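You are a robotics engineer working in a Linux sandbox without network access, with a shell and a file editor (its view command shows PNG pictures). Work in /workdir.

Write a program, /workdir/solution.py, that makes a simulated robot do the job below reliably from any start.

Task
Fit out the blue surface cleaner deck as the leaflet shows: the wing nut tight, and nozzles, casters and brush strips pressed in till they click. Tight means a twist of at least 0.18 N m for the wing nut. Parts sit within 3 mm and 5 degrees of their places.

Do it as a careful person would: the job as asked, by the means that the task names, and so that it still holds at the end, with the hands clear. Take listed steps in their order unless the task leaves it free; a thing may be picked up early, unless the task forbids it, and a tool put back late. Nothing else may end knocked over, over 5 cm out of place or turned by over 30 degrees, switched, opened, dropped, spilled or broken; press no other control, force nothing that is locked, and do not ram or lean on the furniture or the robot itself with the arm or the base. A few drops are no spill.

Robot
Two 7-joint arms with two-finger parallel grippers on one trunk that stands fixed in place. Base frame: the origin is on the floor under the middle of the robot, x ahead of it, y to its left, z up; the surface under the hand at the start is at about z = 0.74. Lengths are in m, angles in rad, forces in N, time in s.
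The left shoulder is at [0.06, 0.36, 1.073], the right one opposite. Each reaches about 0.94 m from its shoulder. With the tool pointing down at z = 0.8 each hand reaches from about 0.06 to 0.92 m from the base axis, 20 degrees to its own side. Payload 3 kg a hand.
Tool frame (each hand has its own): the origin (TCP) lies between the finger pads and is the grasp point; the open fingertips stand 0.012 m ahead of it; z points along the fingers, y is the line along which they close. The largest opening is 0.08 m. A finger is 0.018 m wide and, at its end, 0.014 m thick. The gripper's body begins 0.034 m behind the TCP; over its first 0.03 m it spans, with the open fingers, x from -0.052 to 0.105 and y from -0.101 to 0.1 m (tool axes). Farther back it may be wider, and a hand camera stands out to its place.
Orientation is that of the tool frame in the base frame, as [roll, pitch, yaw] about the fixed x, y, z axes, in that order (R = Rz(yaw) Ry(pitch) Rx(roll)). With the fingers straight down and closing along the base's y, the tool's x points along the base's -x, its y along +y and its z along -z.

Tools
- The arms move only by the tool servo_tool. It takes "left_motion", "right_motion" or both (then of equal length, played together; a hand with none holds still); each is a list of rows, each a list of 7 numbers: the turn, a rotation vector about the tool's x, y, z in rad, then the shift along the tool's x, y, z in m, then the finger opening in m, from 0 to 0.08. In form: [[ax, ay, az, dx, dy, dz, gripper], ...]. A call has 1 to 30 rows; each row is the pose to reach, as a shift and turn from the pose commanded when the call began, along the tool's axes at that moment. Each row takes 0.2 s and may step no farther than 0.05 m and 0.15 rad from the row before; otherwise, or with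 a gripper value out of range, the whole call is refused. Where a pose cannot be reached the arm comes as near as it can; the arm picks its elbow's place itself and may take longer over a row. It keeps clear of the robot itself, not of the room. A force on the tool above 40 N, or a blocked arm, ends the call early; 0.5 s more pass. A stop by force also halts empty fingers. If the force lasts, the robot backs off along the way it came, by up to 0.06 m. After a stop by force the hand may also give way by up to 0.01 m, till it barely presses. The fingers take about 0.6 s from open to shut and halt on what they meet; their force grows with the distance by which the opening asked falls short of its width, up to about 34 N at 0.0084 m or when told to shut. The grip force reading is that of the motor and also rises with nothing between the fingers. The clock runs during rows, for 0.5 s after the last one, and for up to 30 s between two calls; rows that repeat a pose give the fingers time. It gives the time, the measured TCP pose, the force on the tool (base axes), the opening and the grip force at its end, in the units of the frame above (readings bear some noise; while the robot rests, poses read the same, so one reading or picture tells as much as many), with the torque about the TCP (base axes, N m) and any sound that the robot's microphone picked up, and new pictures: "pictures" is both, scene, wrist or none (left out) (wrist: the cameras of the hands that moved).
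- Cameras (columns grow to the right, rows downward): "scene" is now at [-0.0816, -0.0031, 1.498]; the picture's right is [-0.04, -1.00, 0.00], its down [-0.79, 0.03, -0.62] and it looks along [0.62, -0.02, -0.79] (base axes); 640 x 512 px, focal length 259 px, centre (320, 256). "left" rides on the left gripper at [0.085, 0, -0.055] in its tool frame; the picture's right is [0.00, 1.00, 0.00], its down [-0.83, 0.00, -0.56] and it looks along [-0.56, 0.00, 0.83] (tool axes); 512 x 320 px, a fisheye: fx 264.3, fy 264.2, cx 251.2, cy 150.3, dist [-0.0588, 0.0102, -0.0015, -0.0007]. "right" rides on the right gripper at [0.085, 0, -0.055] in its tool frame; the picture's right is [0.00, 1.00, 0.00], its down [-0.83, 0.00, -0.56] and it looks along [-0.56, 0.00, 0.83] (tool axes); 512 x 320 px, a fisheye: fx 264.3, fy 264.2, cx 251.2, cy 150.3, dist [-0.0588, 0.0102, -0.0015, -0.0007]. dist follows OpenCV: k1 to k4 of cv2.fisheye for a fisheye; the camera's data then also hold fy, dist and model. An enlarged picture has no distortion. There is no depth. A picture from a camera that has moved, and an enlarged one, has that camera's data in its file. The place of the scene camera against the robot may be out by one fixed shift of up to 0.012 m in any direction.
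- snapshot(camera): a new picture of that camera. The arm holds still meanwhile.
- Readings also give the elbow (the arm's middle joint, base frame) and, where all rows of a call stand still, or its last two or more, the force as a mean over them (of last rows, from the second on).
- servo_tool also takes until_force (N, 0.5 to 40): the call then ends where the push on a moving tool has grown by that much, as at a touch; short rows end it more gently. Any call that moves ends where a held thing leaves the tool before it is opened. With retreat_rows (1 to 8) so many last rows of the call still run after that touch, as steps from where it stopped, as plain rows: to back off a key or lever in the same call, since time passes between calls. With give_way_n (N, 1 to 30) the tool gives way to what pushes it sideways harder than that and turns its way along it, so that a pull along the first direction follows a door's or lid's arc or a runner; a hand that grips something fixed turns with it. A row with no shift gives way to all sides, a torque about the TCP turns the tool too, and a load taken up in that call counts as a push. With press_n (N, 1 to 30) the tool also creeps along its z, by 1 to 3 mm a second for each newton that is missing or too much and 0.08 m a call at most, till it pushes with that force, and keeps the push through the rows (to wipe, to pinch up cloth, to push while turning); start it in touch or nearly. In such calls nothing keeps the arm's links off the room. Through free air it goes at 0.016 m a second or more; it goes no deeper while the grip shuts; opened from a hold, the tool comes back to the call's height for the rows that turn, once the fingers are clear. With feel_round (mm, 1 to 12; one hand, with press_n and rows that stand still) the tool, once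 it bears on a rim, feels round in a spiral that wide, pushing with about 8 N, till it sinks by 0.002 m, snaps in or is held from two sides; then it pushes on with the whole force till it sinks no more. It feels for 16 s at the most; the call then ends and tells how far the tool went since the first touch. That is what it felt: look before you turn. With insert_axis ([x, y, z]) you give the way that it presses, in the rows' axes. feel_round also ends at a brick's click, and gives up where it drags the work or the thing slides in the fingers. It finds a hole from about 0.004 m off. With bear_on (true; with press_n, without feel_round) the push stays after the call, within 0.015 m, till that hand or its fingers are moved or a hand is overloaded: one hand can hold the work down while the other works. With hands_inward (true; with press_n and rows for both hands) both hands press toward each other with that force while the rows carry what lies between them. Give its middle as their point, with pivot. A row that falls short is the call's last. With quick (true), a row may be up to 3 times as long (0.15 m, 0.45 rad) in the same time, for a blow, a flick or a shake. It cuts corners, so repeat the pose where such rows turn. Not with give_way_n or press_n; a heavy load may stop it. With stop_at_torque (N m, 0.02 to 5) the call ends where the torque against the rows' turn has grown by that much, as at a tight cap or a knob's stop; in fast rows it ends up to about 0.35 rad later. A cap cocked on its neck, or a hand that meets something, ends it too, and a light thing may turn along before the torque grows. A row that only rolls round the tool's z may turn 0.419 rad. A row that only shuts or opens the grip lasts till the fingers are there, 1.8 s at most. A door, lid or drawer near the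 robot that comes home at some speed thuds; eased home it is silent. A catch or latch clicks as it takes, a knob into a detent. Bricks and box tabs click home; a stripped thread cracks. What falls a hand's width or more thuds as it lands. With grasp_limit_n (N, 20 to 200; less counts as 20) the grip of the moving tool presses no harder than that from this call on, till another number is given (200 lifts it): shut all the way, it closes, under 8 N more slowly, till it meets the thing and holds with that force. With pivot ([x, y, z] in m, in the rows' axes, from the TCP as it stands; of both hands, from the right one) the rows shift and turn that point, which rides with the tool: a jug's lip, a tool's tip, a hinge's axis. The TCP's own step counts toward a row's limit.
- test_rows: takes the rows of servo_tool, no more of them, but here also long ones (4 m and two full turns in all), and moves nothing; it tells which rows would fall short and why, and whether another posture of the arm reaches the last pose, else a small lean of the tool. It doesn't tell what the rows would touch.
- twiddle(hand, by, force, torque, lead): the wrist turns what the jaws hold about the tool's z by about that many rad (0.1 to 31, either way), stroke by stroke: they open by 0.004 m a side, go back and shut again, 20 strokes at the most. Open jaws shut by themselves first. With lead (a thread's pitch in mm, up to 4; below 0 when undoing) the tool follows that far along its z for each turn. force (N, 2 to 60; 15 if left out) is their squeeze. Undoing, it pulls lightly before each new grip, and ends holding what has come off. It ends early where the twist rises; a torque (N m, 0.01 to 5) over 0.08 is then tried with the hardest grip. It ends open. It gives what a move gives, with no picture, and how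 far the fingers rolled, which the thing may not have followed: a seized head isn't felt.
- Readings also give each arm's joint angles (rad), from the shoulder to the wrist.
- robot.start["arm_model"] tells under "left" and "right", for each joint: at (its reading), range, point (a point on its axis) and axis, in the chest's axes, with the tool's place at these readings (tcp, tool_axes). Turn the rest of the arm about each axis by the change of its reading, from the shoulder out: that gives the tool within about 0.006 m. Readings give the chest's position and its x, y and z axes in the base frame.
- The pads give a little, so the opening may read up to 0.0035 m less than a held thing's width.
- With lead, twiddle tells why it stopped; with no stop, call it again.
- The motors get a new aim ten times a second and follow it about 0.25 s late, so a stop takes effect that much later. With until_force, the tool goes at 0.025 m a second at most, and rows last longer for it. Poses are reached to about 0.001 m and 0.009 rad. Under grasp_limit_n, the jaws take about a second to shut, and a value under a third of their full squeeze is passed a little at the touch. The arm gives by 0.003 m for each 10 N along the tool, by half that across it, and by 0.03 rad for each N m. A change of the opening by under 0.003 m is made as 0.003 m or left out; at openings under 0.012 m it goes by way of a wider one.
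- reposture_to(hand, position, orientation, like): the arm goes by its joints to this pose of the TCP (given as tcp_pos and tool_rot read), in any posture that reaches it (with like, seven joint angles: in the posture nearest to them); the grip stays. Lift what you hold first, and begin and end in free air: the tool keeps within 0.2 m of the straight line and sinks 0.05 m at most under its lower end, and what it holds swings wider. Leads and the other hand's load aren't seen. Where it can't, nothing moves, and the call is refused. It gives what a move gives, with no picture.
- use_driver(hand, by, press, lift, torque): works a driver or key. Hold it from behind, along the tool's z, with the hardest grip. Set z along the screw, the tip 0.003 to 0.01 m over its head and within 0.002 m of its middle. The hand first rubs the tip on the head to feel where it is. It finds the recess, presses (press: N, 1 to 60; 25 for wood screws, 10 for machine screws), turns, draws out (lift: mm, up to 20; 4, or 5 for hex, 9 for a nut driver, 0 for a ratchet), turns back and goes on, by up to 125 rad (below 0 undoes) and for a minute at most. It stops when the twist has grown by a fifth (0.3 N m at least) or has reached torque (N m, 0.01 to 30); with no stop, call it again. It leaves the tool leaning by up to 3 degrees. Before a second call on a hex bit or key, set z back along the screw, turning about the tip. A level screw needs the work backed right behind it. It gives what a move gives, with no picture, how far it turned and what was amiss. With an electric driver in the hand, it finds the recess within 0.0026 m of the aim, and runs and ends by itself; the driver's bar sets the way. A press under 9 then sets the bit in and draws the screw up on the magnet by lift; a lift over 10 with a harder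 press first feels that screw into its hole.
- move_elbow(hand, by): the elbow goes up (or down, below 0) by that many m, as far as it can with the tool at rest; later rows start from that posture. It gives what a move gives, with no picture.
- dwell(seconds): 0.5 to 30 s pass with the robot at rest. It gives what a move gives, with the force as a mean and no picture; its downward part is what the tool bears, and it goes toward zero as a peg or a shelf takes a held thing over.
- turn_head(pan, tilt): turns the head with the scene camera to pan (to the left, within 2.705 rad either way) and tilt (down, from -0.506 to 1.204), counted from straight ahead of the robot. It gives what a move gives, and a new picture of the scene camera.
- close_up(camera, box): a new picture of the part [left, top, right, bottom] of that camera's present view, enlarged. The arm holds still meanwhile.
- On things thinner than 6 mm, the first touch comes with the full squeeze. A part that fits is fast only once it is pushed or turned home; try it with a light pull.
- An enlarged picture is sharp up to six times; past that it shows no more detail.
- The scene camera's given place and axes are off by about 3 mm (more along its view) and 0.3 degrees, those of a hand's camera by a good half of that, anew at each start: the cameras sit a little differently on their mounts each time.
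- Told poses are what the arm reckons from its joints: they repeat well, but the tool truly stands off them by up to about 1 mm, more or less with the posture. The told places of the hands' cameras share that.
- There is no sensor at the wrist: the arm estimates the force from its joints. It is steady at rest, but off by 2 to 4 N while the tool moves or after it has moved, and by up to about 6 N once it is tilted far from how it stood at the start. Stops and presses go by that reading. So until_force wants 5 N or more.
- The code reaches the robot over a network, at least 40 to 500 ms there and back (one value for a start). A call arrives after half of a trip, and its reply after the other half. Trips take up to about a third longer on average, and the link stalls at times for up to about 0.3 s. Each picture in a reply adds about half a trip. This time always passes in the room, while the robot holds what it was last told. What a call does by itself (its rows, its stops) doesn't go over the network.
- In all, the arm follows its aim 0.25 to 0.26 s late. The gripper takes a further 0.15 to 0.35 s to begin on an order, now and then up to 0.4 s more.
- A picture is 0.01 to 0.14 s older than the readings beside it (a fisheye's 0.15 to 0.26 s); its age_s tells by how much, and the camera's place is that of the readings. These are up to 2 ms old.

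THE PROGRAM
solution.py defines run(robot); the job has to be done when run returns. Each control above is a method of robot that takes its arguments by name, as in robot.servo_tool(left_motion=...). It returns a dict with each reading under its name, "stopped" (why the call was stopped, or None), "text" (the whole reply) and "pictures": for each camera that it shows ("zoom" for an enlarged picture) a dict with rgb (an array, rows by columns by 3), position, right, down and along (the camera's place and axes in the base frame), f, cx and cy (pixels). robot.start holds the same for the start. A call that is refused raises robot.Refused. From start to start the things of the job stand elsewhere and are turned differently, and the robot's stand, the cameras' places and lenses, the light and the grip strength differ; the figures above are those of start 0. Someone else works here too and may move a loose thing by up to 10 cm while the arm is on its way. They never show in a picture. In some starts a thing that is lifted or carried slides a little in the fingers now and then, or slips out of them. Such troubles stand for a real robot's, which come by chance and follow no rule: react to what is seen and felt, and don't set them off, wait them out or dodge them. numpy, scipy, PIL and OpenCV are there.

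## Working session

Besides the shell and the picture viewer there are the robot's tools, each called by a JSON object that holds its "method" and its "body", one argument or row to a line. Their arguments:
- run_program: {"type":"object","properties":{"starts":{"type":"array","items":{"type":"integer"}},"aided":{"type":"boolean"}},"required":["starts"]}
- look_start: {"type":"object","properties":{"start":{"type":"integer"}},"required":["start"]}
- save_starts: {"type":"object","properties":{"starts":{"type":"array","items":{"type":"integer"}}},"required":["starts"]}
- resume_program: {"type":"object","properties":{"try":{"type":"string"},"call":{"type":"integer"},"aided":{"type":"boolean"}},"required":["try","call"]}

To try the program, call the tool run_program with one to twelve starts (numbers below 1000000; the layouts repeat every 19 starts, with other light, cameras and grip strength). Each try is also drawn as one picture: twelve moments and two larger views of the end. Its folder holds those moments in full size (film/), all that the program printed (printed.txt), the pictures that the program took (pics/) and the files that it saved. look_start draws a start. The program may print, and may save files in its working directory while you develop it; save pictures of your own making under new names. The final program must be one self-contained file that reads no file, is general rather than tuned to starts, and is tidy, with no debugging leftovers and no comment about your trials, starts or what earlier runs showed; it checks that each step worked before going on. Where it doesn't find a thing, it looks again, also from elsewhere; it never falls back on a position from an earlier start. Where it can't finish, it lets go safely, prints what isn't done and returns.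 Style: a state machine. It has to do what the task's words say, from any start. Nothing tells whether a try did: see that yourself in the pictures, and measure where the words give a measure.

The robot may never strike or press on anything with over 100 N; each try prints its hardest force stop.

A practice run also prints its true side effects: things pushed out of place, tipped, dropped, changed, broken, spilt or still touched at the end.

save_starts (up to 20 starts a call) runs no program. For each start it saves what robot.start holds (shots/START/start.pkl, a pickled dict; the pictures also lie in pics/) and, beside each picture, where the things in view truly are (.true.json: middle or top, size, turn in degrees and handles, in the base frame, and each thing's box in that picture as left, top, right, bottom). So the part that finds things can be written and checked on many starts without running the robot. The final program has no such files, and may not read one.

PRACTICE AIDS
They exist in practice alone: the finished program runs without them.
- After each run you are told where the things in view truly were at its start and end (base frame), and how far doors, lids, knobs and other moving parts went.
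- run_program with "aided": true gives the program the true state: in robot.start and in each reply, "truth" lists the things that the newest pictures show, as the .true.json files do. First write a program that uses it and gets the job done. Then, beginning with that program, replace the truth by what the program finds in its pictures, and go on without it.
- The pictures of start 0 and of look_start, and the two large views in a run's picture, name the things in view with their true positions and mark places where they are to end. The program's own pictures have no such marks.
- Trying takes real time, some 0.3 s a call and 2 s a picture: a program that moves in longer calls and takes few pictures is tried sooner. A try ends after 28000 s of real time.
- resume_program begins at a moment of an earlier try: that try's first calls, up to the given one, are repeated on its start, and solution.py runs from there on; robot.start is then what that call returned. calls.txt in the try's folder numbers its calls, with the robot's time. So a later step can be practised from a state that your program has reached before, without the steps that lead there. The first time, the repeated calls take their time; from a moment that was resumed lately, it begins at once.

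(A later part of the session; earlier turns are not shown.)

```bash
cd /workdir/dev; cat p8_bench.py
```

```text
# ---------------------------------------------------------------- what is known of the bench

PARTS = {"bearing": 1, "bar": 1, "nut": 1, "nozzle": 2, "caster": 4, "strip": 4}
LOOK_ALIKES = (("block",), ("strip",), ("caster", "bearing"), ("bar", "nut"), ("nozzle",))


def symmetric_turns(period):
    return [turn(Z, k * period * DEG) for k in range(360 // period)]


class Bench:
    """The things on the bench, as far as the pictures have shown them."""

    def __init__(self, rig):
        self.rig, self.things, self.deck, self.cradle = rig, [], None, None
        self.hints, self.footprint = [], []

    @property
    def holder(self):
        """The hand that holds the deck aside, if one does."""
        return next((hand for hand, load in self.rig.loads.items() if load.thing is self.deck), None)

    @property
    def middle(self):
        """The point of the bench under the spindle of the deck in its cradle."""
        return self.cradle.pose[:3, 3]

    @property
    def assembly(self):
        return [self.deck] + [thing for thing in self.things if thing.fitted]

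    def every(self, *kinds):
        return [thing for thing in self.things if thing.kind in kinds]

    def loose(self, *kinds):
        return [thing for thing in self.every(*kinds or PARTS) if not thing.fitted]

    def lacks(self, *kinds):
        return any(len(self.every(kind)) < PARTS.get(kind, 1) for kind in kinds)

    def add(self, kind, pose):
        thing = Thing(kind, pose)
        self.things.append(thing)
        self.footprint += [thing.centre[:2]] if kind in PARTS else list(carry(pose, thing.shape.corners)[:, :2])
        return thing

    def forget(self, thing):
        if thing in self.things:
            self.things.remove(thing)

    def room(self, *but):
        clouds = [thing.cloud() for thing in self.things if thing not in but]
        return Room(TABLE, clouds + (self.rig.clouds(self.holder) if self.holder else []))

    def bare_room(self):
        """The room with no loose parts in it, and with the deck in its cradle."""
        home = self.cradle.pose @ inverse(self.deck.pose)
        return Room(TABLE, [thing.cloud() for thing in self.things if thing.kind not in ("deck", *PARTS)]
                    + [carry(home, thing.cloud()) for thing in self.assembly])

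    def move_deck(self, pose):
        change = pose @ inverse(self.deck.pose)
        for thing in self.assembly:
            thing.pose = change @ thing.pose

    def overhang(self, cloud):
        """How far points that lie lower than the deck reach in under it."""
        return 0.137 - norm((cloud - self.middle)[:, :2]).min() if cloud[:, 2].mean() < TABLE + 0.04 else -np.inf

    def view(self, hand, point, radius, *but):
        """An enlarged picture; it knows what stands in the way."""
        view = self.rig.look(hand, point, radius)
        view.screens = self.rig.screens() + [(thing.shape, thing.pose) for thing in self.things if thing not in but
                                             and (thing.fitted or thing.kind in ("deck", "cradle", "block", "leaflet"))]
        return view

    def head_view(self, picture, point, radius):
        whole = View(picture, camera_pose(picture))
        zoom = self.rig.enlarge("scene", whole.project(point), radius * whole.scale(point) * np.array([1, 0.8]))
        return View(zoom, whole.pose, self.rig.screens())

    def find_deck(self, pan, tilt):
        """Finds the deck roughly with the head's camera, and the leaflets that stand in a row behind it."""
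        picture = self.rig.call("turn_head", pan=pan, tilt=tilt)["pictures"]["scene"]
        whole, looks = View(picture, camera_pose(picture)), LOOKS["deck"]
        for pixel, area in whole.blobs(looks.colour, TABLE + looks.mark[2]):
            point = whole.on_level(pixel, TABLE + looks.mark[2])
            if not self.deck and looks.areas[0] / 2 < area < looks.areas[1] and norm(point[:2]) < 1.1:
                view = self.head_view(picture, point, 0.4)
                fit = looks.search(view, view.project(point), [TABLE], 0.06)
                if fit.merit > looks.least:
                    self.deck, self.cradle = self.add("deck", fit.pose), self.add("cradle", fit.pose)
        for aside in (0, 0.66) if self.deck else ():
            point = self.deck.pose[:3, 3] + [0.29, aside, LOOKS["leaflet"].mark[2]]
            view = self.head_view(picture, point, 0.48)
            fit = LOOKS["leaflet"].search(view, view.project(point), [TABLE], 0.14)
            if fit.merit > LOOKS["leaflet"].least:
                self.add("leaflet", fit.pose)

    def refit(self, thing, views, slack):
        """Fits a known thing anew, and tells whether it showed well enough for that."""
        looks = LOOKS[thing.kind]
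        fit = looks.settle(thing.pose, views, slack)
        if fit.merit > looks.least:
            thing.pose = fit.pose
        return fit.merit > looks.least

    def confirm(self, hand, thing):
        """Fits a loose part anew from close by, unless the deck hides it; tells whether it may still be there."""
        standing = thing.pose[2, 2] > 0.995 and thing.pose[2, 3] < TABLE + 4 * MM
        looks = LOOKS[thing.kind] if standing else close_looks(thing.kind)
        view = self.view(hand, thing.centre, min(thing.shape.radius, 0.1) + 0.02)
        if view.shows(thing.cloud()[::7], thing.shape).mean() < 0.25:
            return True
        fit, pixel = looks.settle(thing.pose, [view], 6 * MM), view.project(carry(thing.pose, looks.mark))
        if fit.merit < 0.75 and thing.shape.radius < 0.06:
            other = looks.search(view, pixel, self.floors(view, pixel), 0.01)
            fit = other if other.merit > fit.merit + 0.08 else fit
        if fit.score < 0.35 or looks.paint_share(fit.pose, view)[0] < 0.2:
            return False
        thing.pose = fit.pose
        return True

    def measure_deck(self, hand):
        """Fits the deck from above.  Its x is to be the long side of the key, and points to the right if it can."""
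        deck, looks = self.deck, LOOKS["deck"]
        view = self.view(hand, deck.centre, 0.21)
        fit = looks.search(view, view.project(carry(deck.pose, looks.mark)), [TABLE], 0.03)
        if fit.merit < looks.least:
            raise Setback("the deck does not show from above")
        poses = sorted((fit.pose @ quarter for quarter in symmetric_turns(90)), key=lambda pose: pose[1, 0])
        view = self.view(hand, carry(fit.pose, (0, 0, 0.07)), 0.04, deck)
        fits = [Fit(SHAPES["spindle"], pose, [view], [0.002] * 3 + [3 * MM, 3 * MM, 0.3 * MM], (4, 2, 1, 0.5))
                for pose in poses[:2]]
        deck.pose = self.cradle.pose = poses[int(fits[1].score > fits[0].score + 0.05)]

    def follow_deck(self, views):
        """Fits the deck, however it leans and is turned, near where it was let go: first its rim, then its lugs."""
        deck, looks = self.deck, LOOKS["deck"]

        def best(guesses, *reaches):
            fits = (Fit(deck.shape, guess, views, [0.2] * 3 + [0.03] * 3, (*reaches, 3, 1.5, 1)) for guess in guesses)
            return max(fits, key=lambda fit: fit.score)

        guesses = [shift(*offset) @ deck.pose for offset in cuboid((0, -0.03, 0.03), (0, -0.03, 0.03), (0, -0.04))]
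        guesses += [looks.search(view, view.project(carry(deck.pose, looks.mark)), [TABLE + 0.015], 0.1).pose for view in views]
        pose = best(guesses + [best(guesses, 24, 12, 6).pose]).pose
        pose = pose @ turn(Z, yaw_of(inverse(pose) @ deck.pose))
        fit = best(pose @ turn(Z, yaw * DEG) for yaw in np.arange(-45, 45, 1.5))
        if fit.score < 0.3:
            raise Setback("the deck does not show where it was let go")
        self.move_deck(fit.pose)

    def cradled(self):
        distance, angle = gap_between(self.deck.pose, self.cradle.pose)
        return distance < 6 * MM and angle < 2 * DEG and abs(self.deck.pose[2, 3] - TABLE) < 2.2 * MM

    def floors(self, view, pixel):
        """The heights of what a thing at that pixel may rest on."""
        floors = [TABLE]
        for thing in self.every("block", "deck"):
            height, half = (22, (70, 110)) if thing.kind == "block" else (DECK_FLOOR, (120, 120))
            local = carry(inverse(thing.pose), view.on_level(pixel, TABLE + (height + 12) * MM))
            if np.all(np.abs(local[:2]) < np.array(half) * MM):
                floors.append(TABLE + height * MM)
        return floors

    def has_room(self, kind, pose):
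        """Whether a thing at that pose leaves the deck and the other things their room."""
        cloud = carry(pose, SHAPES[kind].cloud[::len(SHAPES[kind].cloud) // 300 + 1])
        heights = cloud[norm((cloud - self.middle)[:, :2]) < 0.119, 2] - TABLE - DECK_FLOOR * MM
        if cloud[:, 2].min() < TABLE - 4 * MM or heights.min(initial=0) < -4 * MM and heights.max() > 2 * MM:
            return False
        for thing in self.things:
            if norm(thing.centre - cloud[0]) < thing.shape.radius + 0.2:
                local = carry(inverse(thing.pose), cloud)
                depth = 1.5 * MM * (-1 if thing.kind == kind else 1)
                inside = np.any([solid.holds(local, depth) for solid in thing.shape.solids], axis=0)
                if inside.mean() > (0.2 if thing.kind in ("block", kind) else 0.04):
                    return False
        return True

    def plausible(self, kind, fit):
        looks = LOOKS[kind]
        if fit.merit < looks.least or fit.seen < (0.7 if looks.shape.radius > 0.06 else 0.4):
            return False
        return self.has_room(kind, fit.pose) and (kind != "strip" or looks.spill(fit.pose, fit.matches[0].view) < 0.2)

    def identify(self, hand, wide, pixel, kinds):
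        """Tells what a patch of colour belongs to, from enlarged pictures of it."""
        point, floors, found = wide.on_level(pixel, TABLE + 0.015), self.floors(wide, pixel), []
        close = self.view(hand, point, 0.055) if kinds[-1] in ("bearing", "nut", "nozzle") else None
        for kind in kinds:
            looks, shape = LOOKS[kind], SHAPES[kind]
            if shape.radius < 0.06:
                fit = looks.search(close, close.project(point), floors, 0.016)
            else:
                fit = looks.search(wide, pixel, floors, 0.012 if close else 0.06)
                if fit.merit > 0.7 * looks.least:
                    view = self.view(hand, carry(fit.pose, shape.centre), shape.radius + 0.025)
                    view.known = wide.known
                    fit = looks.search(view, view.project(carry(fit.pose, looks.mark)), floors, 0.012 if close else 0.035)
            if self.plausible(kind, fit):
                found.append((fit.merit - looks.least, kind, fit.pose))
            elif fit.merit > 0.7 * looks.least and all(norm(point - hint) > 0.06 for hint in self.hints):
                self.hints.append(point)
        if found:
            self.add(*max(found, key=lambda option: option[0])[1:])

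    def peer(self, hand, point, kind):
        """Looks for a part by its outline alone, for in deep shade its colour does not show."""
        view = self.view(hand, point, 0.1)
        fit = LOOKS[kind].search(view, view.project(point), [TABLE], 0.08)
        if self.plausible(kind, fit):
            self.add(kind, fit.pose)

    def explained(self, view, colour):
        """The pixels of the hands, and of the known things that bear a colour."""
        known = [(thing.shape, thing.pose) for thing in self.things if thing.kind == "leaflet" or colour == "bright"
                 or thing.kind in LOOKS and LOOKS[thing.kind].colour == colour]
        return np.any([view.outline(shape, pose, 7 * MM) for shape, pose in known + self.rig.screens()], axis=0)

    def unexplained(self, view, colour, areas):
        """The middle pixels of the patches of a colour that belong to nothing known."""
        skip = self.explained(view, colour)
        for thing in self.every("deck", "cradle", "block") if colour == "black" else ():
            skip |= view.outline(thing.shape, thing.pose, 12 * MM)
        for pixel, area in view.blobs(colour, TABLE + 0.015, skip):
            point = view.on_level(pixel, TABLE + 0.015)
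            if areas[0] < area < areas[1] and np.all(np.abs(point - self.middle - 0.05 * X)[:2] < (0.3, 0.6)):
                yield pixel

    def stray(self, kind, views):
        """The fit of a part that lies anyhow, if views from several sides show one."""
        looks = close_looks(kind)
        strange = [view.masks[looks.colour] & ~self.explained(view, looks.colour) for view in views]
        strange = [cv2.morphologyEx(np.uint8(mask), cv2.MORPH_OPEN, np.ones((2, 2))) > 0 for mask in strange]
        fit = looks.anyhow(views, strange, lambda pose: self.has_room(kind, pose))
        if fit and kind == "bearing" and fit.pose[2, 2] < 0:
            fit.pose = fit.pose @ turn_about(looks.shape.centre, np.pi * X)
        return fit

    def notice(self, hand):
        """Brings the list of things up to date with all that a hand camera shows."""
        wide = self.view(hand, carry(self.rig.camera(hand), 0.3 * Z), 1)
        for leaflet in self.every("leaflet"):
            self.refit(leaflet, [wide], 0.016)
        for thing in self.loose(*PARTS, "block"):
            share, count = LOOKS[thing.kind].paint_share(thing.pose, wide)
            if count > len(thing.shape.paint) / 4 and share < 0.1:
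                looks = LOOKS[thing.kind]
                fit = looks.settle(thing.pose, [self.view(hand, thing.centre, thing.shape.radius + 0.03)], 6 * MM)
                if fit.seen > 0.7 and fit.merit < 0.7 * looks.least:
                    self.forget(thing)
        for kinds in LOOK_ALIKES:
            tried = []
            areas = min(LOOKS[kind].areas[0] for kind in kinds), max(LOOKS[kind].areas[1] for kind in kinds)
            while len(tried) < 12 and self.lacks(*kinds):
                wide.known = [(thing.shape, thing.pose) for thing in self.things]
                fresh = [pixel for pixel in self.unexplained(wide, LOOKS[kinds[0]].colour, areas)
                         if all(norm(pixel - old) > 6 for old in tried)]
                if not fresh:
                    break
                tried.append(fresh[0])
                self.identify(hand, wide, fresh[0], kinds)
        for pixel in self.unexplained(wide, "bright", LOOKS["stand"].areas):
            self.try_bright(hand, wide, pixel)

    def try_bright(self, hand, wide, pixel):
        """Tells whether a bright patch is the stand, or the bearing, whose thin red ring may not show from afar."""
        if self.lacks("stand"):
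            fit = LOOKS["stand"].search(wide, pixel, [TABLE], 0.012)
            if self.plausible("stand", fit):
                self.add("stand", fit.pose)
        if self.lacks("bearing") and LOOKS["bearing"].search(wide, pixel, self.floors(wide, pixel), 0.008).score > 0.4:
            self.identify(hand, wide, pixel, ("bearing",))

    def free_spots(self, hand, away):
        """Places on the bench, among the things that were found on it, the roomiest and handiest first."""
        hull = ConvexHull(self.footprint)
        grid = cuboid(*(np.arange(low, high, 0.01) for low, high in zip(hull.min_bound, hull.max_bound)), (TABLE,))
        grid = grid[(grid[:, :2] @ hull.equations[:, :2].T + hull.equations[:, 2]).max(axis=1) < -0.015]
        room = np.min([cKDTree(thing.cloud()[:, :2]).query(grid[:, :2])[0] - 0.02 * (thing.kind in ("deck", "leaflet"))
                       for thing in self.things + [Thing("deck", self.cradle.pose)]], axis=0)
        merit = (np.minimum(room, 0.08) - 0.08 * norm(grid - [0.5, 0.15 * self.rig.arms[hand].side, TABLE])
                 + np.minimum(norm(grid - away), 0.1))
        spots = []
        for spot in grid[np.argsort(-merit)]:
            if len(spots) < 80 and all(norm(spot - other) > (0.05 if len(spots) < 16 else 0.025) for other in spots):
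                spots.append(spot)
        return spots


# ---------------------------------------------------------------- getting about

GATE = TABLE + 0.24


class Pilot:
    """Takes a hand and its load from place to place, clear of everything.

    It keeps a list of the poses at which a hand has failed, so that they are not planned again.
    """

    def __init__(self, rig, bench):
        self.rig, self.bench, self.failed = rig, bench, []

    def meeting_point(self):
        return [np.clip(self.bench.middle[0] - 0.06, 0.45, 0.56), 0, GATE]

    def room(self, hand):
        return Room(TABLE, [thing.cloud() for thing in self.bench.things] + self.rig.clouds(OTHER[hand]))

    def clearance(self, hand, room, tool):
        clearance, load = room.hand_room(tool, self.rig.width(hand)), self.rig.loads.get(hand)
        if load:
            cloud = carry(tool @ inverse(load.grip.pose), load.thing.shape.cloud[::4])
            clearance = min(clearance, room.gap(cloud) - 2 * MM, cloud[:, 2].min() - TABLE)
        return clearance

    def follow(self, hand, room, start, joints, goal, margin=-0.02):
        """The posture at the end of the straight way to the goal, if that is clear and within reach."""
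        distance, angle = gap_between(start, goal)
        count = int(max(distance / 0.02, angle / 0.15)) + 1
        least = min(self.clearance(hand, room, start), self.clearance(hand, room, goal), 7 * MM) - 1.5 * MM
        for k in range(1, count + 1):
            tool = blend(start, goal, k / count)
            (joints,), (reached,) = self.rig.arms[hand].track(joints[None], tool, margin)
            if not reached or self.clearance(hand, room, tool) < least:
                return None
        return joints

    def gates(self, hand, room, pose, joints, margin=-0.02):
        """Ways from the pose out into free air: the poses on the way, and the posture at the last one."""
        home = unit((self.rig.arms[hand].shoulder - pose[:3, 3]) * [1, 1, 0])
        for higher, back, pull in itertools.product((0, 0.08), (0, 0.08), (0, 0.06, 0.13, 0.22)):
            corner = backed(pose, back)
            gate = shift(*pull * home) @ raised(corner, max(GATE - corner[2, 3], 0) + higher)
            posture = self.follow(hand, room, pose, joints, corner, margin)
            if posture is not None and self.clearance(hand, room, gate) > 0.018:
                posture = self.follow(hand, room, corner, posture, gate, margin)
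                if posture is not None:
                    yield [corner, gate][not back:], posture

    def swing_clear(self, hand, room, start, end):
        """Whether the arm can go from one posture to the other by its joints."""
        arm, other = self.rig.arms[hand], OTHER[hand]
        postures = np.linspace(start, end, int(np.abs(end - start).max() / 0.07) + 3)
        tools = arm.chain(postures)[2]
        apart = cKDTree(link_points(self.rig.arms[other], self.rig.joints(other))).query(link_points(arm, postures))[0]
        return (tools[:, 2, 3].min() > GATE - 0.07 and apart.min() > min(2 * LINK_RADIUS, apart[[0, -1]].min() - 0.01)
                and room.arm_clear(arm, postures[1:-1]).all()
                and all(self.clearance(hand, room, tool) > 0.012 for tool in tools))

    def vias(self, hand, start, end):
        """Easy postures high over the bench, ever farther from the middle of the direct way."""
        arm, spread = self.rig.arms[hand], np.linspace(0.15, 1, 4000)[:, None]
        postures = (start + end) / 2 + spread * np.random.default_rng(0).standard_normal((len(spread), 7))
        offset = arm.chain(postures)[2][:, :3, 3] - [0.5, 0.1 * arm.side, GATE + 0.12]
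        good = np.all(np.abs(offset) < (0.2, 0.45, 0.12), axis=1) & (arm.room(postures) > 0.2) & (arm.strain(postures) < 2)
        return postures[good][:60]

    def rest(self, hand):
        """The pose and posture in which an arm waits, out of the other's way."""
        arm = self.rig.arms[hand]
        pose = shift(0.3, 0.68 * arm.side, TABLE + 0.34) @ DOWN
        postures = arm.postures(pose)
        return pose, postures[arm.strain(postures).argmin()]

    def travel(self, hand, pose, joints):
        if OTHER[hand] not in self.rig.loads:
            self.park(OTHER[hand])
        self.failed.append((hand, pose))
        self.go(hand, pose, joints)
        self.failed.pop()

    def go(self, hand, pose, joints):
        rig, arm = self.rig, self.rig.arms[hand]
        room, here, now = self.room(hand), rig.tool(hand), rig.joints(hand)
        if gap_between(here, pose)[0] < 0.15:
            posture = self.follow(hand, room, here, now, pose)
            if posture is not None and np.abs(posture - joints).max() < 0.5:
                return rig.glide(hand, pose)
        outs = list(self.gates(hand, room, here, now)) or list(self.gates(hand, room, here, now, -0.6))
        ins = list(self.gates(hand, room, pose, joints))
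        pairs = sorted(itertools.product(range(len(outs)), range(len(ins))), key=sum)
        routes = itertools.chain(((a, b, []) for a, b in pairs[:30]),
                                 ((a, b, [via]) for a, b in pairs[:3] for via in self.vias(hand, outs[a][1], ins[b][1])))
        for a, b, vias in routes:
            (way_out, first), (way_in, last) = outs[a], ins[b]
            postures = [first, *vias, last]
            if all(self.swing_clear(hand, room, *ends) for ends in zip(postures, postures[1:])):
                if gap_between(here, way_out[-1])[0] > 5 * MM:
                    rig.glide(hand, *way_out)
                for via in vias:
                    rig.swing_to(hand, arm.chain(via)[2], via)
                rig.swing_to(hand, way_in[-1], last)
                return rig.glide(hand, *way_in[-2::-1], pose)
        raise Setback(f"the {hand} arm finds no clear way")

    def park(self, hand):
        pose, joints = self.rest(hand)
        if gap_between(self.rig.tool(hand), pose)[0] > 0.03:
            self.go(hand, pose, joints)

    def aim(self, point, eye):
        """Brings the camera of a free hand to about that eye, looking at the point; tells which hand it is."""
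        rig, room, options = self.rig, self.bench.room(), []
        for pull in (0, 0.1, 0.2):
            for hand in (hand for hand in HANDS if hand not in rig.loads):
                arm = rig.arms[hand]
                at = eye + pull * unit((arm.shoulder - eye) * [1, 1, 0])
                for roll in symmetric_turns(30):
                    tool = shift(*at) @ swing(-Z, unit(point - at)) @ roll @ DOWN @ inverse(rig.mount[hand])
                    postures = arm.postures(tool)
                    if len(postures) and room.hand_room(tool, OPEN) > 0.012:
                        costs = arm.strain(postures) + 0.05 * np.sum((postures - rig.joints(hand)) ** 2, axis=1)
                        costs += 99 * ~room.arm_clear(arm, postures) - 1.5 * arm.side * (point - self.bench.middle)[1]
                        options.append((costs.min(), hand, tool, postures[costs.argmin()]))
            for cost, hand, tool, joints in sorted(options, key=lambda option: option[0])[:1]:
                if cost < 8:
                    self.travel(hand, tool, joints)
                    if rig.opening[hand] < OPEN:
                        rig.stay(hand, opening=OPEN)
                    return hand
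        return None
```

```bash
cd /workdir/dev; sed -n 1,340p p9_job.py
```

```text
# ---------------------------------------------------------------- the job

PITCH, NUT_TRAVEL = 1 * MM, 6.8 * MM
DECK_LIFT = 0.045
MOST_SETBACKS, MOST_LIFTS = 14, 5


class Step:
    """One part to fit: its seat and its mate in the frame of the thing that takes it.

    It fits again after a turn by period; entry is the height over the seat at which it meets its mate.
    """

    def __init__(self, kind, host, seat, period, entry, mate, mate_pose):
        self.kind, self.host, self.seat, self.period = kind, host, seat, period
        self.entry, self.mate, self.mate_pose = entry * MM, mate, mate_pose
        self.clicks, self.thing = kind in ("nozzle", "caster", "strip"), None


def leaflet_steps(deck):
    """The steps in the leaflet's order; of like parts, those that sit far from the robot come first."""
    far_first = lambda turns, point: sorted(turns, key=lambda pose: -carry(deck @ pose, point)[0])
    steps = [Step(kind, "deck", shift(z=height * MM), period, 89 - height, "spindle", np.eye(4))
             for kind, height, period in (("bearing", 52, 15), ("bar", 61, 180), ("nut", 77, 15))]
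    for end in (shift(0.092), shift(-0.092)):
        steps.append(Step("nozzle", "bar", raised(end, 0.018), 15, 13, "bar end", end))
    for lug in far_first(LUGS, X):
        socket = shift(*carry(lug, X * SOCKET_RADIUS * MM))
        steps.append(Step("caster", "deck", raised(socket, SOCKET_TOP * MM), 360, 18, "socket", socket))
    for quarter in far_first(symmetric_turns(90), X):
        steps.append(Step("strip", "deck", raised(quarter, 0.069), 360, 11, "groove", np.eye(4)))
    return steps


class Job:
    """The state machine.  Each state is a method that does its work, checks it and returns the next state."""

    def __init__(self, robot):
        self.rig = Rig(robot)
        self.bench = Bench(self.rig)
        self.pilot = Pilot(self.rig, self.bench)
        self.steps, self.step, self.setbacks = [], None, 0
        self.thing, self.visit, self.handover, self.aside = None, None, None, False
        self.sought, self.viewpoints, self.hints_left = None, [], 0
        self.lay, self.clicks, self.deck_astray, self.lifts_left = None, 0, False, MOST_LIFTS

    def run(self, state=None):
        state = state or self.prepare
        while state:
            try:
                state = state()
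            except (Setback, ValueError, self.rig.robot.Refused) as trouble:
                print(f"{state.__name__}: {trouble}")
                self.setbacks += 1
                state = self.recover
            if self.setbacks > MOST_SETBACKS and state not in (self.tick_off, self.next_step, self.finish, None):
                state = self.give_up

    # ------------------------------------------------------------ helpers

    @property
    def hand(self):
        """The hand that holds a part."""
        return next((hand for hand in self.rig.loads if hand != self.bench.holder), None)

    def host(self, step):
        return self.bench.deck if step.host == "deck" else next(s.thing for s in self.steps if s.kind == step.host)

    @property
    def seat_pose(self):
        return self.host(self.step).pose @ self.step.seat

    def planner(self, thing, room=None):
        step, held = self.step, thing not in self.bench.things
        seats = [self.seat_pose @ spin for spin in symmetric_turns(step.period)]
        return Planner(self.pilot, room or self.bench.room(thing), thing.kind, seats, step.entry + 0.018, held)

    def plan_search(self, kind=None, first=()):
        """Lists what to look at, and from where: these first, then all the bench, then under the deck.

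        With no eye given, a point is looked at from all sides, for a part of that kind that lies anyhow.
        """
        deck = self.bench.middle
        self.sought, self.viewpoints, self.hints_left = kind, list(first), 4
        for ahead, aside in ((-0.13, -0.3), (0.17, -0.3), (-0.12, 0.12), (0.05, 0.36), (0.12, 0.05), (0.03, -0.42)):
            point = deck + [ahead, aside, 0]
            self.viewpoints.append((point, point + 0.42 * Z))
        for angle in np.array([180, -90, 90, -20, 20]) * DEG:
            out, up = (0.34, 0.14) if abs(angle) > 1 else (0.25, 0.27)
            self.viewpoints.append((deck + 0.12 * heading(angle), deck + out * heading(angle) + up * Z))
        self.viewpoints += [(deck + aside * Y, None) for aside in (0, -0.3, 0.3) if kind]

    def miss(self, thing, plainly=False):
        """Drops what is known of a part, and plans to look for it from where it was last."""
        point = thing.centre * [1, 1, 0] + (TABLE + 0.02) * Z
        first = [(point, None), (point, point + 0.31 * Z)]
        self.bench.forget(thing)
        self.plan_search(thing.kind, first[::-1] if plainly else first)

    def look_on(self):
        bench = self.bench
        bench.hints = [hint for hint in bench.hints if all(norm(hint - thing.cloud()).min() > 0.02 for thing in bench.loose())]
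        point, eye = self.viewpoints[0]
        if eye is None:
            return self.hunt(self.sought, self.viewpoints.pop(0)[0])
        low = eye[2] < TABLE + 0.28
        if low and bench.hints and self.hints_left:
            self.hints_left -= 1
            point = bench.hints.pop(0)
            eye = point + 0.3 * Z + 0.1 * unit((point - bench.middle) * [1, 1, 0])
        else:
            self.viewpoints.pop(0)
        hand = self.pilot.aim(point, eye)
        if hand:
            bench.notice(hand)
            if low and not bench.every("bearing"):
                bench.peer(hand, point, "bearing")

    def views_round(self, point, radius, height, *but):
        views = []
        for aside in (0.12 * Y, -0.12 * X, -0.12 * Y):
            hand = self.pilot.aim(point, point + aside + height * Z)
            views += [self.bench.view(hand, point, radius, *but)] if hand else []
        return views

    def hunt(self, kind, point):
        """Looks round that point for a part that may lie anyhow: first widely, then closely."""
        fit = self.bench.stray(kind, self.views_round(point, 0.2, 0.3))
        if fit and fit.merit > 0.15:
            point = carry(fit.pose, SHAPES[kind].centre)
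            closer = self.bench.stray(kind, self.views_round(point, SHAPES[kind].radius + 0.025, 0.27))
            fit = closer if closer and closer.merit > fit.merit - 0.15 else fit
            if fit.merit > 0.33:
                self.bench.add(kind, fit.pose)

    def candidates(self):
        """The parts that would do for the step; one that has fallen on the deck goes first."""
        things = self.bench.loose(self.step.kind)
        fallen = [thing for thing in things if thing.centre[2] > TABLE + 0.04 and norm(thing.centre - self.bench.middle) < 0.2]
        return fallen if fallen and self.setbacks < MOST_SETBACKS / 2 else things

    def is_home(self, thing):
        """Whether a part that was lost from sight sits in its place, and has clicked if it should."""
        anchor = thing.shape.centre * (thing.kind == "strip")
        return (norm(carry(thing.pose, anchor) - carry(self.seat_pose, anchor)) < 2.5 * MM and thing.pose[2, 2] > 0.997
                and thing.kind != "nut" and (self.rig.clicks > self.clicks or not self.step.clicks))

    def is_trapped(self, thing, wholly):
        """Whether the deck in its cradle leaves no easy way to a part, or if wholly, no way at all."""
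        if self.bench.overhang(thing.cloud()) < -0.04 or not (self.lifts_left or self.bench.holder):
            return False
        planner = self.planner(thing, self.bench.bare_room())
        return not (planner.picks(thing.pose) or wholly and planner.tight_picks(thing.pose))

    def best_of(self, things, find):
        """Plans the easiest pick of any of these things; tells whether there is one."""
        options = [(pick, thing) for thing in things for pick in find(self.planner(thing), thing.pose)]
        if options:
            self.visit, self.thing = min(options, key=lambda option: option[0].cost)
        return bool(options)

    def take(self, hand, thing, grip):
        """Shuts the fingers, and checks by their width that they hold the thing."""
        self.rig.stay(hand, opening=0)
        if not -5 * MM < self.rig.width(hand) - grip.width < 3 * MM:
            return False
        self.bench.forget(thing)
        grip = grip.moved_to(inverse(thing.pose) @ self.rig.tool(hand))
        self.rig.loads[hand] = Load(thing, grip.leaning(0) if grip.lean else grip, self.rig.width(hand))
        return True

    def grasp(self, thing, visit, tool):
        """From the visit's hover, takes the thing with the tool at that pose."""
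        rig, hand = self.rig, visit.hand
        self.pilot.failed.append((hand, visit.hover))
        rig.glide(hand, backed(tool, 0.05), backed(tool, 0.022), opening=visit.opening, rest=3)
        if rig.glide(hand, tool, until_force=10) > 2.5 * MM or not self.take(hand, thing, visit.grip):
            self.let_go(hand, visit.opening, HOVER)
            if thing.kind in PARTS:
                self.miss(thing, plainly=True)
            raise Setback(f"the fingers did not get hold of the {thing.kind}")
        self.pilot.failed.pop()

    def let_go(self, hand, opening, back=0.045):
        """Opens the fingers and draws the hand back along them."""
        rig = self.rig
        if hand in rig.loads:
            pose, thing = rig.load_pose(hand), rig.loads.pop(hand).thing
            if all(load.thing is not thing for load in rig.loads.values()):
                thing.pose = pose
                self.bench.things.append(thing)
        rig.stay(hand, opening=opening)
        rig.glide(hand, backed(rig.tool(hand), 0.015), backed(rig.tool(hand), back), step=0.02)

    def take_deck(self, hands):
        """Takes the deck by its spindle, with the first of these hands that can, and lifts it.

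        If the nut is on, that is the handle, and it has to be tightened anew afterwards.
        """
        deck = self.bench.deck
        handle = next((thing for thing in self.bench.assembly if thing.kind == "nut"), deck)
        planner = self.planner(handle)
        visits = [visit for visit in planner.picks(handle.pose) or planner.tight_picks(handle.pose)
                  if tilt_of(inverse(deck.pose) @ visit.tool) < 14 * DEG and visit.grip.width < 0.02]
        if not visits:
            raise Setback("no hand gets at the spindle")
        visit = min(visits, key=lambda visit: visit.cost + 3 * hands.index(visit.hand))
        self.pilot.travel(visit.hand, visit.hover, visit.joints)
        self.deck_astray = True
        self.grasp(deck, visit, visit.tool)
        self.steps[2].thing = None
        self.rig.glide(visit.hand, raised(self.rig.tool(visit.hand), DECK_LIFT), step=0.006, until_force=35)
        return visit.hand

    def sight_deck(self, hand):
        """Looks with the other hand whether the deck has turned between the pads."""
        bench, load, pose, other = self.bench, self.rig.loads[hand], self.rig.load_pose(hand), OTHER[hand]
        bench.move_deck(pose)
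        if self.pilot.aim(bench.deck.centre, bench.deck.centre + [0, 0.27 * self.rig.arms[other].side, 0.22]):
            bench.follow_deck([bench.view(other, bench.deck.centre, 0.22)])
            self.pilot.park(other)
        yaw = yaw_of(inverse(pose) @ bench.deck.pose)
        if abs(yaw) > DEG:
            load.grip = load.grip.moved_to(turn(Z, -yaw) @ load.grip.pose)

    def strip_view(self, hand, *but):
        """A view of a strip in the hand, from the fingers to its end on the camera's side."""
        end = carry(self.rig.load_pose(hand), strip_end(self.rig.loads[hand].grip))
        return self.bench.view(hand, 0.6 * end + 0.4 * self.rig.tool(hand)[:3, 3], 0.06, *but)

    def measure_load(self, hand, eyes=None):
        """Finds how the part sits between the pads; tells how far it has slid."""
        load, tool, before = self.rig.loads[hand], self.rig.tool(hand), self.rig.load_pose(hand)
        shape = load.thing.shape
        views = [self.bench.view(eye, carry(before, shape.centre), min(shape.radius, 0.09) + 0.012)
                 if load.thing.kind != "strip" or eye != hand else self.strip_view(hand) for eye in eyes or [hand]]
        fit = close_looks(load.thing.kind).in_grip(views, tool, inverse(load.grip.pose))
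        if fit.score < 0.25:
            self.aside = True
            raise Setback(f"the {load.thing.kind} does not show as it should in the {hand} hand")
        load.grip = load.grip.moved_to(inverse(fit.pose) @ tool)
        distance, angle = gap_between(before @ shift(*shape.centre), fit.pose @ shift(*shape.centre))
        return distance > 4 * MM or angle > 8 * DEG

    def sight_seat(self, hand, seat):
        """The seat as it shows from the hand that hovers over it."""
        step, host = self.step, self.host(self.step)
        mate, shape = host.pose @ step.mate_pose, SHAPES[step.mate]
        if step.kind == "strip":
            fit = Fit(shape, mate, [self.strip_view(hand, host)], [0.002, 0.002, 0.02, 3 * MM, 3 * MM, 0.3 * MM], (3, 2, 1, 0.7))
            change = fit.pose @ inverse(mate) @ seat
            return shift(*change[:2, 3], seat[2, 3]) @ turn(Z, yaw_of(change)) if fit.score > 0.2 else seat
        point = carry(seat, SHAPES[step.kind].centre * [1, 1, 0])
        view = self.bench.view(hand, point + 0.012 * Z, 0.04, host)
        fit = Fit(shape, mate, [view], [0.002, 0.002, 0.005, 3 * MM, 3 * MM, 0.3 * MM], (4, 2, 1, 0.7))
        if fit.score < 0.35 or sum(match.shown for match in fit.matches) < 60:
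            return seat
        change = shift(*(carry(fit.pose @ inverse(mate), point) - point) * [1, 1, 0])
        if step.kind == "bearing":
            host.pose = self.bench.cradle.pose = change @ host.pose
        return change @ seat

    def height_over(self, hand, seat):
        centre = SHAPES[self.step.kind].centre
        return (carry(self.rig.load_pose(hand), centre) - carry(seat, centre))[2]

    def press(self, hand, force, **options):
        down = self.rig.tool(hand)[:3, :3].T @ -Z
        self.rig.stay(hand, 6, press_n=force, insert_axis=down.tolist(), **options)

    def lead_in(self, hand, seat):
        """Puts a strip into the groove with one end first, draws that end up to its rib, and brings the rest down."""
        grip = self.rig.loads[hand].grip
        centre, end, side = seat[:3, 3], carry(seat, strip_end(grip) * [1, 1, 0]), np.sign(strip_end(grip)[1])
        poses = [turn_about(centre, side * along / STRIP_RADIUS * Z) @ turn_about(end, side * lean * DEG * unit(centre - end))
                 @ seat @ grip.pose for along, lean in ((-3, 5.5), (0.6, 5.5), (0.8, 0))]
        self.rig.glide(hand, raised(poses[0], 0.015), step=0.01, rest=2)
        self.rig.glide(hand, *(raised(pose, 3 * MM) for pose in poses), step=0.002, until_force=15)

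    def insert(self, hand, seat):
        """Lowers the part onto its mate and presses it home; tells whether it got there."""
        rig, step, grip, clicks = self.rig, self.step, self.rig.loads[hand].grip, self.rig.clicks
        low = {"nut": NUT_TRAVEL + 2 * MM, "caster": 5 * MM, "nozzle": 6 * MM, "strip": 4.5 * MM}.get(step.kind, 2 * MM)
        if step.kind == "strip":
            self.lead_in(hand, seat)
        else:
            rig.glide(hand, raised(seat, step.entry + 4 * MM) @ grip.pose, step=0.01, rest=2)
        for _ in range(3):
            height = self.height_over(hand, seat)
            rig.glide(hand, raised(rig.tool(hand), -height - 2 * MM), step=0.003, until_force=7)
            if self.height_over(hand, seat) > low:
                self.press(hand, 9)
            if self.height_over(hand, seat) < low or step.kind == "strip":
                break
            self.press(hand, 10, feel_round=4)
        if self.height_over(hand, seat) > low:
            return False
        for force in (14, 19, 24, 30) if step.clicks else (8,):
            self.press(hand, force)
            if rig.clicks > clicks:
                return self.height_over(hand, seat) < 4 * MM
        return not step.clicks

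    def sits(self, hand, thing):
        """Whether a close look shows a fitted part in its place."""
        view = self.bench.view(hand, thing.centre, min(thing.shape.radius, 0.1) + 0.015, thing)
        if thing.kind == "strip":
            return LOOKS["strip"].paint_share(thing.pose, view)[0] > 0.5
        fit = Fit(thing.shape, thing.pose, [view], [0.02, 0.02, 0.1, MM, MM, 3 * MM], (4, 2, 1))
        distance, angle = gap_between(fit.pose, thing.pose)
        if fit.score > 0.3 and distance < 3.5 * MM and thing.kind in ("bar", "nut"):
            thing.pose = thing.pose @ turn(Z, yaw_of(inverse(thing.pose) @ fit.pose))
        return fit.score > 0.3 and distance < 3.5 * MM

    def stroke(self, hand, angle, pace, torque):
        """Takes the nut and turns it on; tells whether the twist grew by that torque."""
        tool, count = self.rig.tool(hand), int(angle / pace) + 1
        poses = [tool @ turn(Z, a) @ shift(z=PITCH * a / (2 * np.pi)) for a in np.linspace(0, angle, count + 1)]
        stopped = self.rig.play(hand, poses + poses[-1:], 0, stop_at_torque=torque)["stopped"]
        if not 10 * MM < self.rig.width(hand) < 22 * MM or (stopped and "torque" not in stopped):
            self.let_go(hand, 0.052)
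            raise Setback("the fingers do not hold the wing nut by its hub")
        return bool(stopped)

    # ------------------------------------------------------------ states

    def prepare(self):
        for hand in HANDS:
            self.rig.calibrate(hand)
        return self.find_deck

    def find_deck(self):
        for hand in HANDS:
            self.pilot.park(hand)
        for pan, tilt in ((0, 0.87), (0.4, 0.8), (-0.4, 0.8), (0, 0.6)):
            if not self.bench.deck:
                self.bench.find_deck(pan, tilt)
        if not self.bench.deck:
```

```bash
cd /workdir/dev; sed -n 340,660p p9_job.py
```

```text
        if not self.bench.deck:
            return self.give_up
        hand = self.pilot.aim(self.bench.middle, self.bench.middle + 0.42 * Z - 0.02 * self.setbacks * X)
        if not hand:
            return self.give_up
        self.bench.measure_deck(hand)
        self.steps = leaflet_steps(self.bench.deck.pose)
        self.bench.notice(hand)
        self.plan_search()
        return self.survey

    def survey(self):
        """Looks over the bench until all parts are found."""
        if not (self.bench.lacks(*PARTS, "block") and self.viewpoints):
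            return self.next_step
        self.look_on()
        return self.survey

    def next_step(self):
        self.step = next((step for step in self.steps if not step.thing), None)
        self.setbacks, self.pilot.failed, self.viewpoints, self.clicks = 0, [], [], self.rig.clicks
        if not self.step:
            return self.finish
        if not self.bench.loose(self.step.kind):
            self.plan_search(self.step.kind)
        return self.choose

    def search(self):
        """Looks on until the part that is sought shows."""
        self.look_on()
        return self.search if self.viewpoints and self.bench.lacks(self.sought) else self.choose

    def choose(self):
        """Picks the part, the hand and the grip that get it to its seat most easily."""
        bench, limit = self.bench, 12
        if self.viewpoints and bench.lacks(self.sought):
            return self.search
        if bench.holder:
            return self.uncover
        for self.thing in bench.assembly:
            if self.thing.kind == self.step.kind == "nut":
                return self.tighten
        for self.thing in bench.loose():
            if self.thing.kind == self.step.kind and self.is_home(self.thing):
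                self.thing.pose = shift(*self.seat_pose[:3, 3]) @ turn(Z, yaw_of(self.thing.pose))
                return self.tick_off
            if self.is_trapped(self.thing, wholly=True):
                return self.lift_deck
        self.visit, self.aside = None, False
        for thing in self.candidates():
            planner = self.planner(thing)
            pick, limit = planner.best_pick(planner.picks(thing.pose), limit)
            if pick:
                self.thing, self.visit = thing, pick
        return self.pick if self.visit else self.make_room

    def make_room(self):
        """No part of the kind can go to its seat from where it lies: one of them, or what hems it in, is moved."""
        things, self.aside = self.candidates(), True
        if not things:
            return self.give_up
        if self.best_of(things, Planner.picks):
            return self.pick
        near = [(other, thing) for thing in things for other in self.bench.loose()
                if other is not thing and norm(other.cloud() - thing.centre).min() < 0.11]
        in_the_way = [other for other, thing in near if self.planner(thing, self.bench.room(thing, other)).picks(thing.pose)]
        if self.best_of(in_the_way, Planner.picks):
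            return self.pick
        for self.thing in things if self.setbacks > 1 + len(self.bench.assembly) else ():
            if self.is_trapped(self.thing, wholly=False):
                return self.lift_deck
        if self.best_of(things, Planner.tight_picks) or self.best_of([other for other, _ in near], Planner.picks):
            return self.pick
        self.pilot.failed = []
        self.miss(things[0])
        raise Setback(f"no hand gets at the {self.step.kind}")

    def lift_deck(self):
        """Holds the deck aside, away from a part that lies under it."""
        rig, bench = self.rig, self.bench
        self.lifts_left -= 1
        hand = self.take_deck(sorted(HANDS, key=lambda hand: rig.arms[hand].side * (self.thing.centre - bench.middle)[1]))
        side = np.sign((bench.middle - self.thing.centre)[1] + 0.03 * rig.arms[hand].side)
        rig.glide(hand, shift(y=0.24 * side) @ rig.tool(hand), step=0.008)
        return self.uncover

    def uncover(self):
        """While the deck is held aside, moves a part out from under its place."""
        self.bench.move_deck(self.rig.load_pose(self.bench.holder))
        under, self.aside = [thing for thing in self.bench.loose() if self.is_trapped(thing, wholly=False)], True
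        return self.pick if self.best_of(under, Planner.picks) or self.best_of(under, Planner.tight_picks) else self.lower_deck

    def lower_deck(self):
        """Sets the deck back in its cradle, and feels round where it comes down on the cradle's cheeks."""
        rig, bench = self.rig, self.bench
        hand = bench.holder or self.take_deck(HANDS)
        self.pilot.park(OTHER[hand])
        rig.glide(hand, raised(bench.cradle.pose @ rig.loads[hand].grip.pose, DECK_LIFT), step=0.008)
        self.sight_deck(hand)
        home = bench.cradle.pose @ rig.loads[hand].grip.pose
        rig.glide(hand, raised(home, DECK_LIFT), raised(home, 0.015), step=0.008)
        for size in (1.5, 2.5, 3.5, 4.5):
            if rig.glide(hand, raised(home, -MM), step=0.002, until_force=10) < 2.5 * MM:
                break
            level = raised(home, rig.tool(hand)[2, 3] - home[2, 3] - 1.5 * MM)
            rig.play(hand, [shift(*size * MM * reach * heading(12 * reach)) @ level @ turn(Z, size * reach * np.sin(31 * reach) / 200)
                            for reach in np.linspace(0.1, 1, 28)] + [level] * 2)
        bench.move_deck(rig.load_pose(hand))
        self.let_go(hand, 0.03, HOVER)
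        return self.check_deck

    def check_deck(self):
        """Looks whether the deck sits in its cradle."""
        bench = self.bench
        bench.follow_deck(self.views_round(bench.deck.centre, 0.26, 0.34, bench.deck))
        if not bench.cradled():
            self.setbacks += 1
            return self.lower_deck
        self.deck_astray = False
        bench.move_deck(bench.cradle.pose)
        return self.next_step

    def pick(self):
        rig, bench, thing, visit, hand = self.rig, self.bench, self.thing, self.visit, self.visit.hand
        self.pilot.travel(hand, visit.hover, visit.joints)
        if rig.opening[hand] < OPEN and bench.room().hand_room(visit.hover, OPEN) > 0:
            rig.stay(hand, opening=OPEN)
        if not bench.confirm(hand, thing):
            self.miss(thing)
            self.pilot.failed.append((hand, visit.hover))
            raise Setback(f"the {thing.kind} is not where it was")
        tool, room = thing.pose @ visit.grip.pose, bench.room(thing)
        distance, angle = gap_between(tool, visit.tool)
        tool = frame((turn(Z, yaw_of(tool @ inverse(visit.tool))) @ visit.tool)[:3, :3], [*tool[:2, 3], visit.tool[2, 3]])
        if distance > 0.012 or angle > 12 * DEG or room.hand_room(tool, visit.opening, visit.grip.width) < -1.2 * MM:
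            raise Setback(f"the {thing.kind} lies otherwise than it seemed")
        self.grasp(thing, visit, tool)
        self.lay, tool = thing.pose, rig.tool(hand)
        roofed = not bench.holder and bench.overhang(thing.cloud()) > -2 * MM
        up = 0.002 if roofed or room.hand_room(raised(tool, 0.024), rig.width(hand)) < 0 else 0.024
        rig.glide(hand, raised(tool, up), raised(backed(tool, HOVER - up), up), step=0.015)
        return self.lay_down if self.aside else self.route

    def route(self):
        """Decides what the hand that holds the part does with it."""
        load = self.rig.loads[self.hand]
        onward = self.planner(load.thing).onward(self.hand, load.grip)
        if isinstance(onward, Handover):
            self.handover = onward
            return self.hand_over
        self.visit = onward
        return self.seat if onward else self.lay_down

    def hand_over(self):
        rig, giver, taker = self.rig, self.handover.giver, self.handover.taker
        load = rig.loads[giver.hand]
        self.pilot.travel(giver.hand, giver.tool, giver.joints)
        if rig.opening[taker.hand] < OPEN:
            rig.stay(taker.hand, opening=OPEN)
        self.pilot.travel(taker.hand, taker.hover, taker.joints)
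        if self.measure_load(giver.hand, HANDS) or Planner.between_hands(load.grip, taker.grip) < -3 * MM:
            self.pilot.park(taker.hand)
            raise Setback(f"the {load.thing.kind} has slid in the fingers")
        shape, before = close_looks(load.thing.kind).shape, rig.load_pose(giver.hand)
        view = self.bench.view(taker.hand, carry(before, shape.centre), shape.radius + 0.012)
        load.thing.pose = Fit(shape, before, [view], [0.02] * 3 + [1.5 * MM] * 3, (3, 1.5, 0.7)).pose
        tool = load.thing.pose @ taker.grip.pose
        rig.glide(taker.hand, backed(tool, 0.03), opening=taker.opening, rest=3)
        if rig.glide(taker.hand, tool, until_force=10) > 2.5 * MM or not self.take(taker.hand, load.thing, taker.grip):
            self.let_go(taker.hand, taker.opening, 0.08)
            self.pilot.park(taker.hand)
            raise Setback(f"the {taker.hand} hand did not get hold of the {load.thing.kind}")
        self.let_go(giver.hand, giver.opening, 0.08)
        self.pilot.park(giver.hand)
        self.measure_load(taker.hand)
        return self.route

    def lay_down(self):
        """Puts the load on a free spot of the bench, if it can one from which it can be fitted."""
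        rig, hand = self.rig, self.hand
        load = rig.loads[hand]
        planner, spots = self.planner(load.thing), self.bench.free_spots(hand, self.lay[:3, 3])
        visits = list(itertools.islice(planner.layings(hand, load.grip, self.lay, spots), 12))
        if not visits:
            raise Setback(f"there is no room to lay the {load.thing.kind} down")
        good = (visit for visit in visits if load.thing.kind != self.step.kind
                or planner.best_pick(planner.picks(visit.part), 8)[0])
        visit = next(good, visits[0])
        self.pilot.travel(hand, visit.hover, visit.joints)
        rig.glide(hand, raised(visit.tool, 0.015))
        rig.glide(hand, raised(visit.tool, -0.001), step=0.003, until_force=6)
        self.let_go(hand, visit.opening, HOVER)
        self.miss(load.thing, plainly=True)
        self.setbacks += 1
        return self.choose

    def seat(self):
        rig, visit, hand = self.rig, self.visit, self.hand
        thing = self.thing
        self.pilot.travel(hand, visit.hover, visit.joints)
        if self.measure_load(hand):
            raise Setback(f"the {thing.kind} has slid in the fingers")
        seat = self.sight_seat(hand, visit.part)
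        if not self.insert(hand, seat):
            rig.glide(hand, raised(rig.tool(hand), self.step.entry + 0.015 - self.height_over(hand, seat)), until_force=15)
            raise Setback(f"the {thing.kind} did not go home")
        if thing.kind == "nut":
            seat = raised(seat, self.height_over(hand, seat))
        self.let_go(hand, visit.opening)
        thing.pose, thing.fitted = seat, True
        if not self.sits(hand, thing):
            self.miss(thing)
            raise Setback(f"the {thing.kind} does not show in its place")
        return self.tighten if thing.kind == "nut" else self.tick_off

    def tick_off(self):
        self.step.thing, self.thing.fitted = self.thing, True
        print(f"{self.step.kind} fitted")
        return self.next_step

    def tighten(self):
        """Turns the wing nut down in half turns until the twist rises, and tries that twist once more."""
        rig, nut = self.rig, self.thing
        planner, options = self.planner(nut), []
        for hand, half in itertools.product(HANDS, symmetric_turns(180)):
            grip = half @ shift(z=0.0162) @ DOWN
            found = planner.posture(hand, [backed(nut.pose @ grip, HOVER), nut.pose @ grip])
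            if found:
                moves = np.abs(found[1] - rig.joints(hand)).max()
                options.append((found[0] + 0.2 * moves + 3 * (rig.arms[hand].roll_room(found[1]) < 1.6), hand, grip, found[1]))
        if not options:
            return self.give_up
        _, hand, grip, joints = min(options, key=lambda option: option[0])
        self.pilot.travel(hand, backed(nut.pose @ grip, HOVER), joints)
        rig.stay(hand, opening=0.052)
        view = self.bench.view(hand, nut.centre, 0.035, nut)
        fits = [Fit(nut.shape, nut.pose @ turn(Z, k * np.pi / 6), [view], [0.005, 0.005, 0.2, 2 * MM, 2 * MM, 0.5 * MM],
                    (4, 2, 1, 0.6)) for k in range(-3, 3)]
        nut.pose = max(fits, key=lambda fit: fit.score).pose
        nut.pose = shift(*nut.pose[:3, 3]) @ turn(Z, yaw_of(nut.pose))
        rig.glide(hand, backed(nut.pose @ grip, 0.025))
        if rig.glide(hand, nut.pose @ grip, until_force=10) > 2.5 * MM:
            self.let_go(hand, 0.052)
            raise Setback("the fingers do not get round the wing nut")
        middle = nut.pose[:3, 3]
        for _ in range(24):
            astray = (middle - rig.tool(hand)[:3, 3]) * [1, 1, 0]
            if norm(astray) > MM:
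                rig.glide(hand, shift(*astray) @ rig.tool(hand))
            tight = self.stroke(hand, np.clip(rig.arms[hand].roll_room(rig.joints(hand)) - 0.8, 0.3, 4.4), 0.41, 0.5)
            if tight:
                rig.stay(hand, opening=0.022)
                tight = self.stroke(hand, 0.6, 0.08, 0.4)
            nut.pose = rig.tool(hand) @ inverse(grip)
            if tight:
                break
            rig.play(hand, [rig.tool(hand) @ turn(Z, -k * np.pi / 8) for k in range(9)], 0.052)
        self.let_go(hand, 0.052)
        nut.pose = shift(*nut.pose[:2, 3], TABLE + self.step.seat[2, 3]) @ turn(Z, yaw_of(nut.pose))
        if not (tight and self.sits(hand, nut)):
            raise Setback("the wing nut is not down and tight")
        self.sits(hand, self.steps[1].thing)
        return self.tick_off

    def recover(self):
        """Takes stock after a setback."""
        rig, bench = self.rig, self.bench
        for hand in rig.emptied():
            pose, thing = rig.load_pose(hand), rig.loads.pop(hand).thing
            if thing is bench.deck:
                bench.move_deck(pose)
                bench.things.append(thing)
            elif all(load.thing is not thing for load in rig.loads.values()):
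                thing.pose = pose
                self.miss(thing)
        if not self.step:
            return self.survey if self.steps else self.find_deck
        if self.hand:
            return self.lay_down if self.aside or self.setbacks % 4 == 0 else self.route
        if self.deck_astray and not bench.holder:
            return self.check_deck
        return self.choose

    def give_up(self):
        """Puts down what the hands still hold: in good order if it can, or else on what lies below."""
        rig = self.rig
        for hand in list(rig.loads)[::-1]:
            for orderly in (True, False):
                try:
                    if hand in rig.emptied():
                        del rig.loads[hand]
                    elif hand in rig.loads and orderly:
                        self.lower_deck() if hand == self.bench.holder else self.lay_down()
                    elif hand in rig.loads:
                        rig.glide(hand, raised(rig.tool(hand), TABLE - rig.tool(hand)[2, 3]), step=0.004, until_force=8)
                        self.let_go(hand, rig.width(hand) + 0.012, HOVER)
                except (Setback, rig.robot.Refused) as trouble:
                    print(trouble)
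        return self.finish

    def finish(self):
        missing = [step.kind for step in self.steps if not step.thing] if self.steps else list(PARTS)
        print("not done: " + ", ".join(missing) if missing else "all parts are fitted")
        try:
            for hand in HANDS:
                self.pilot.park(hand)
        except (Setback, self.rig.robot.Refused) as trouble:
            print(trouble)


def run(robot):
    Job(robot).run()
```

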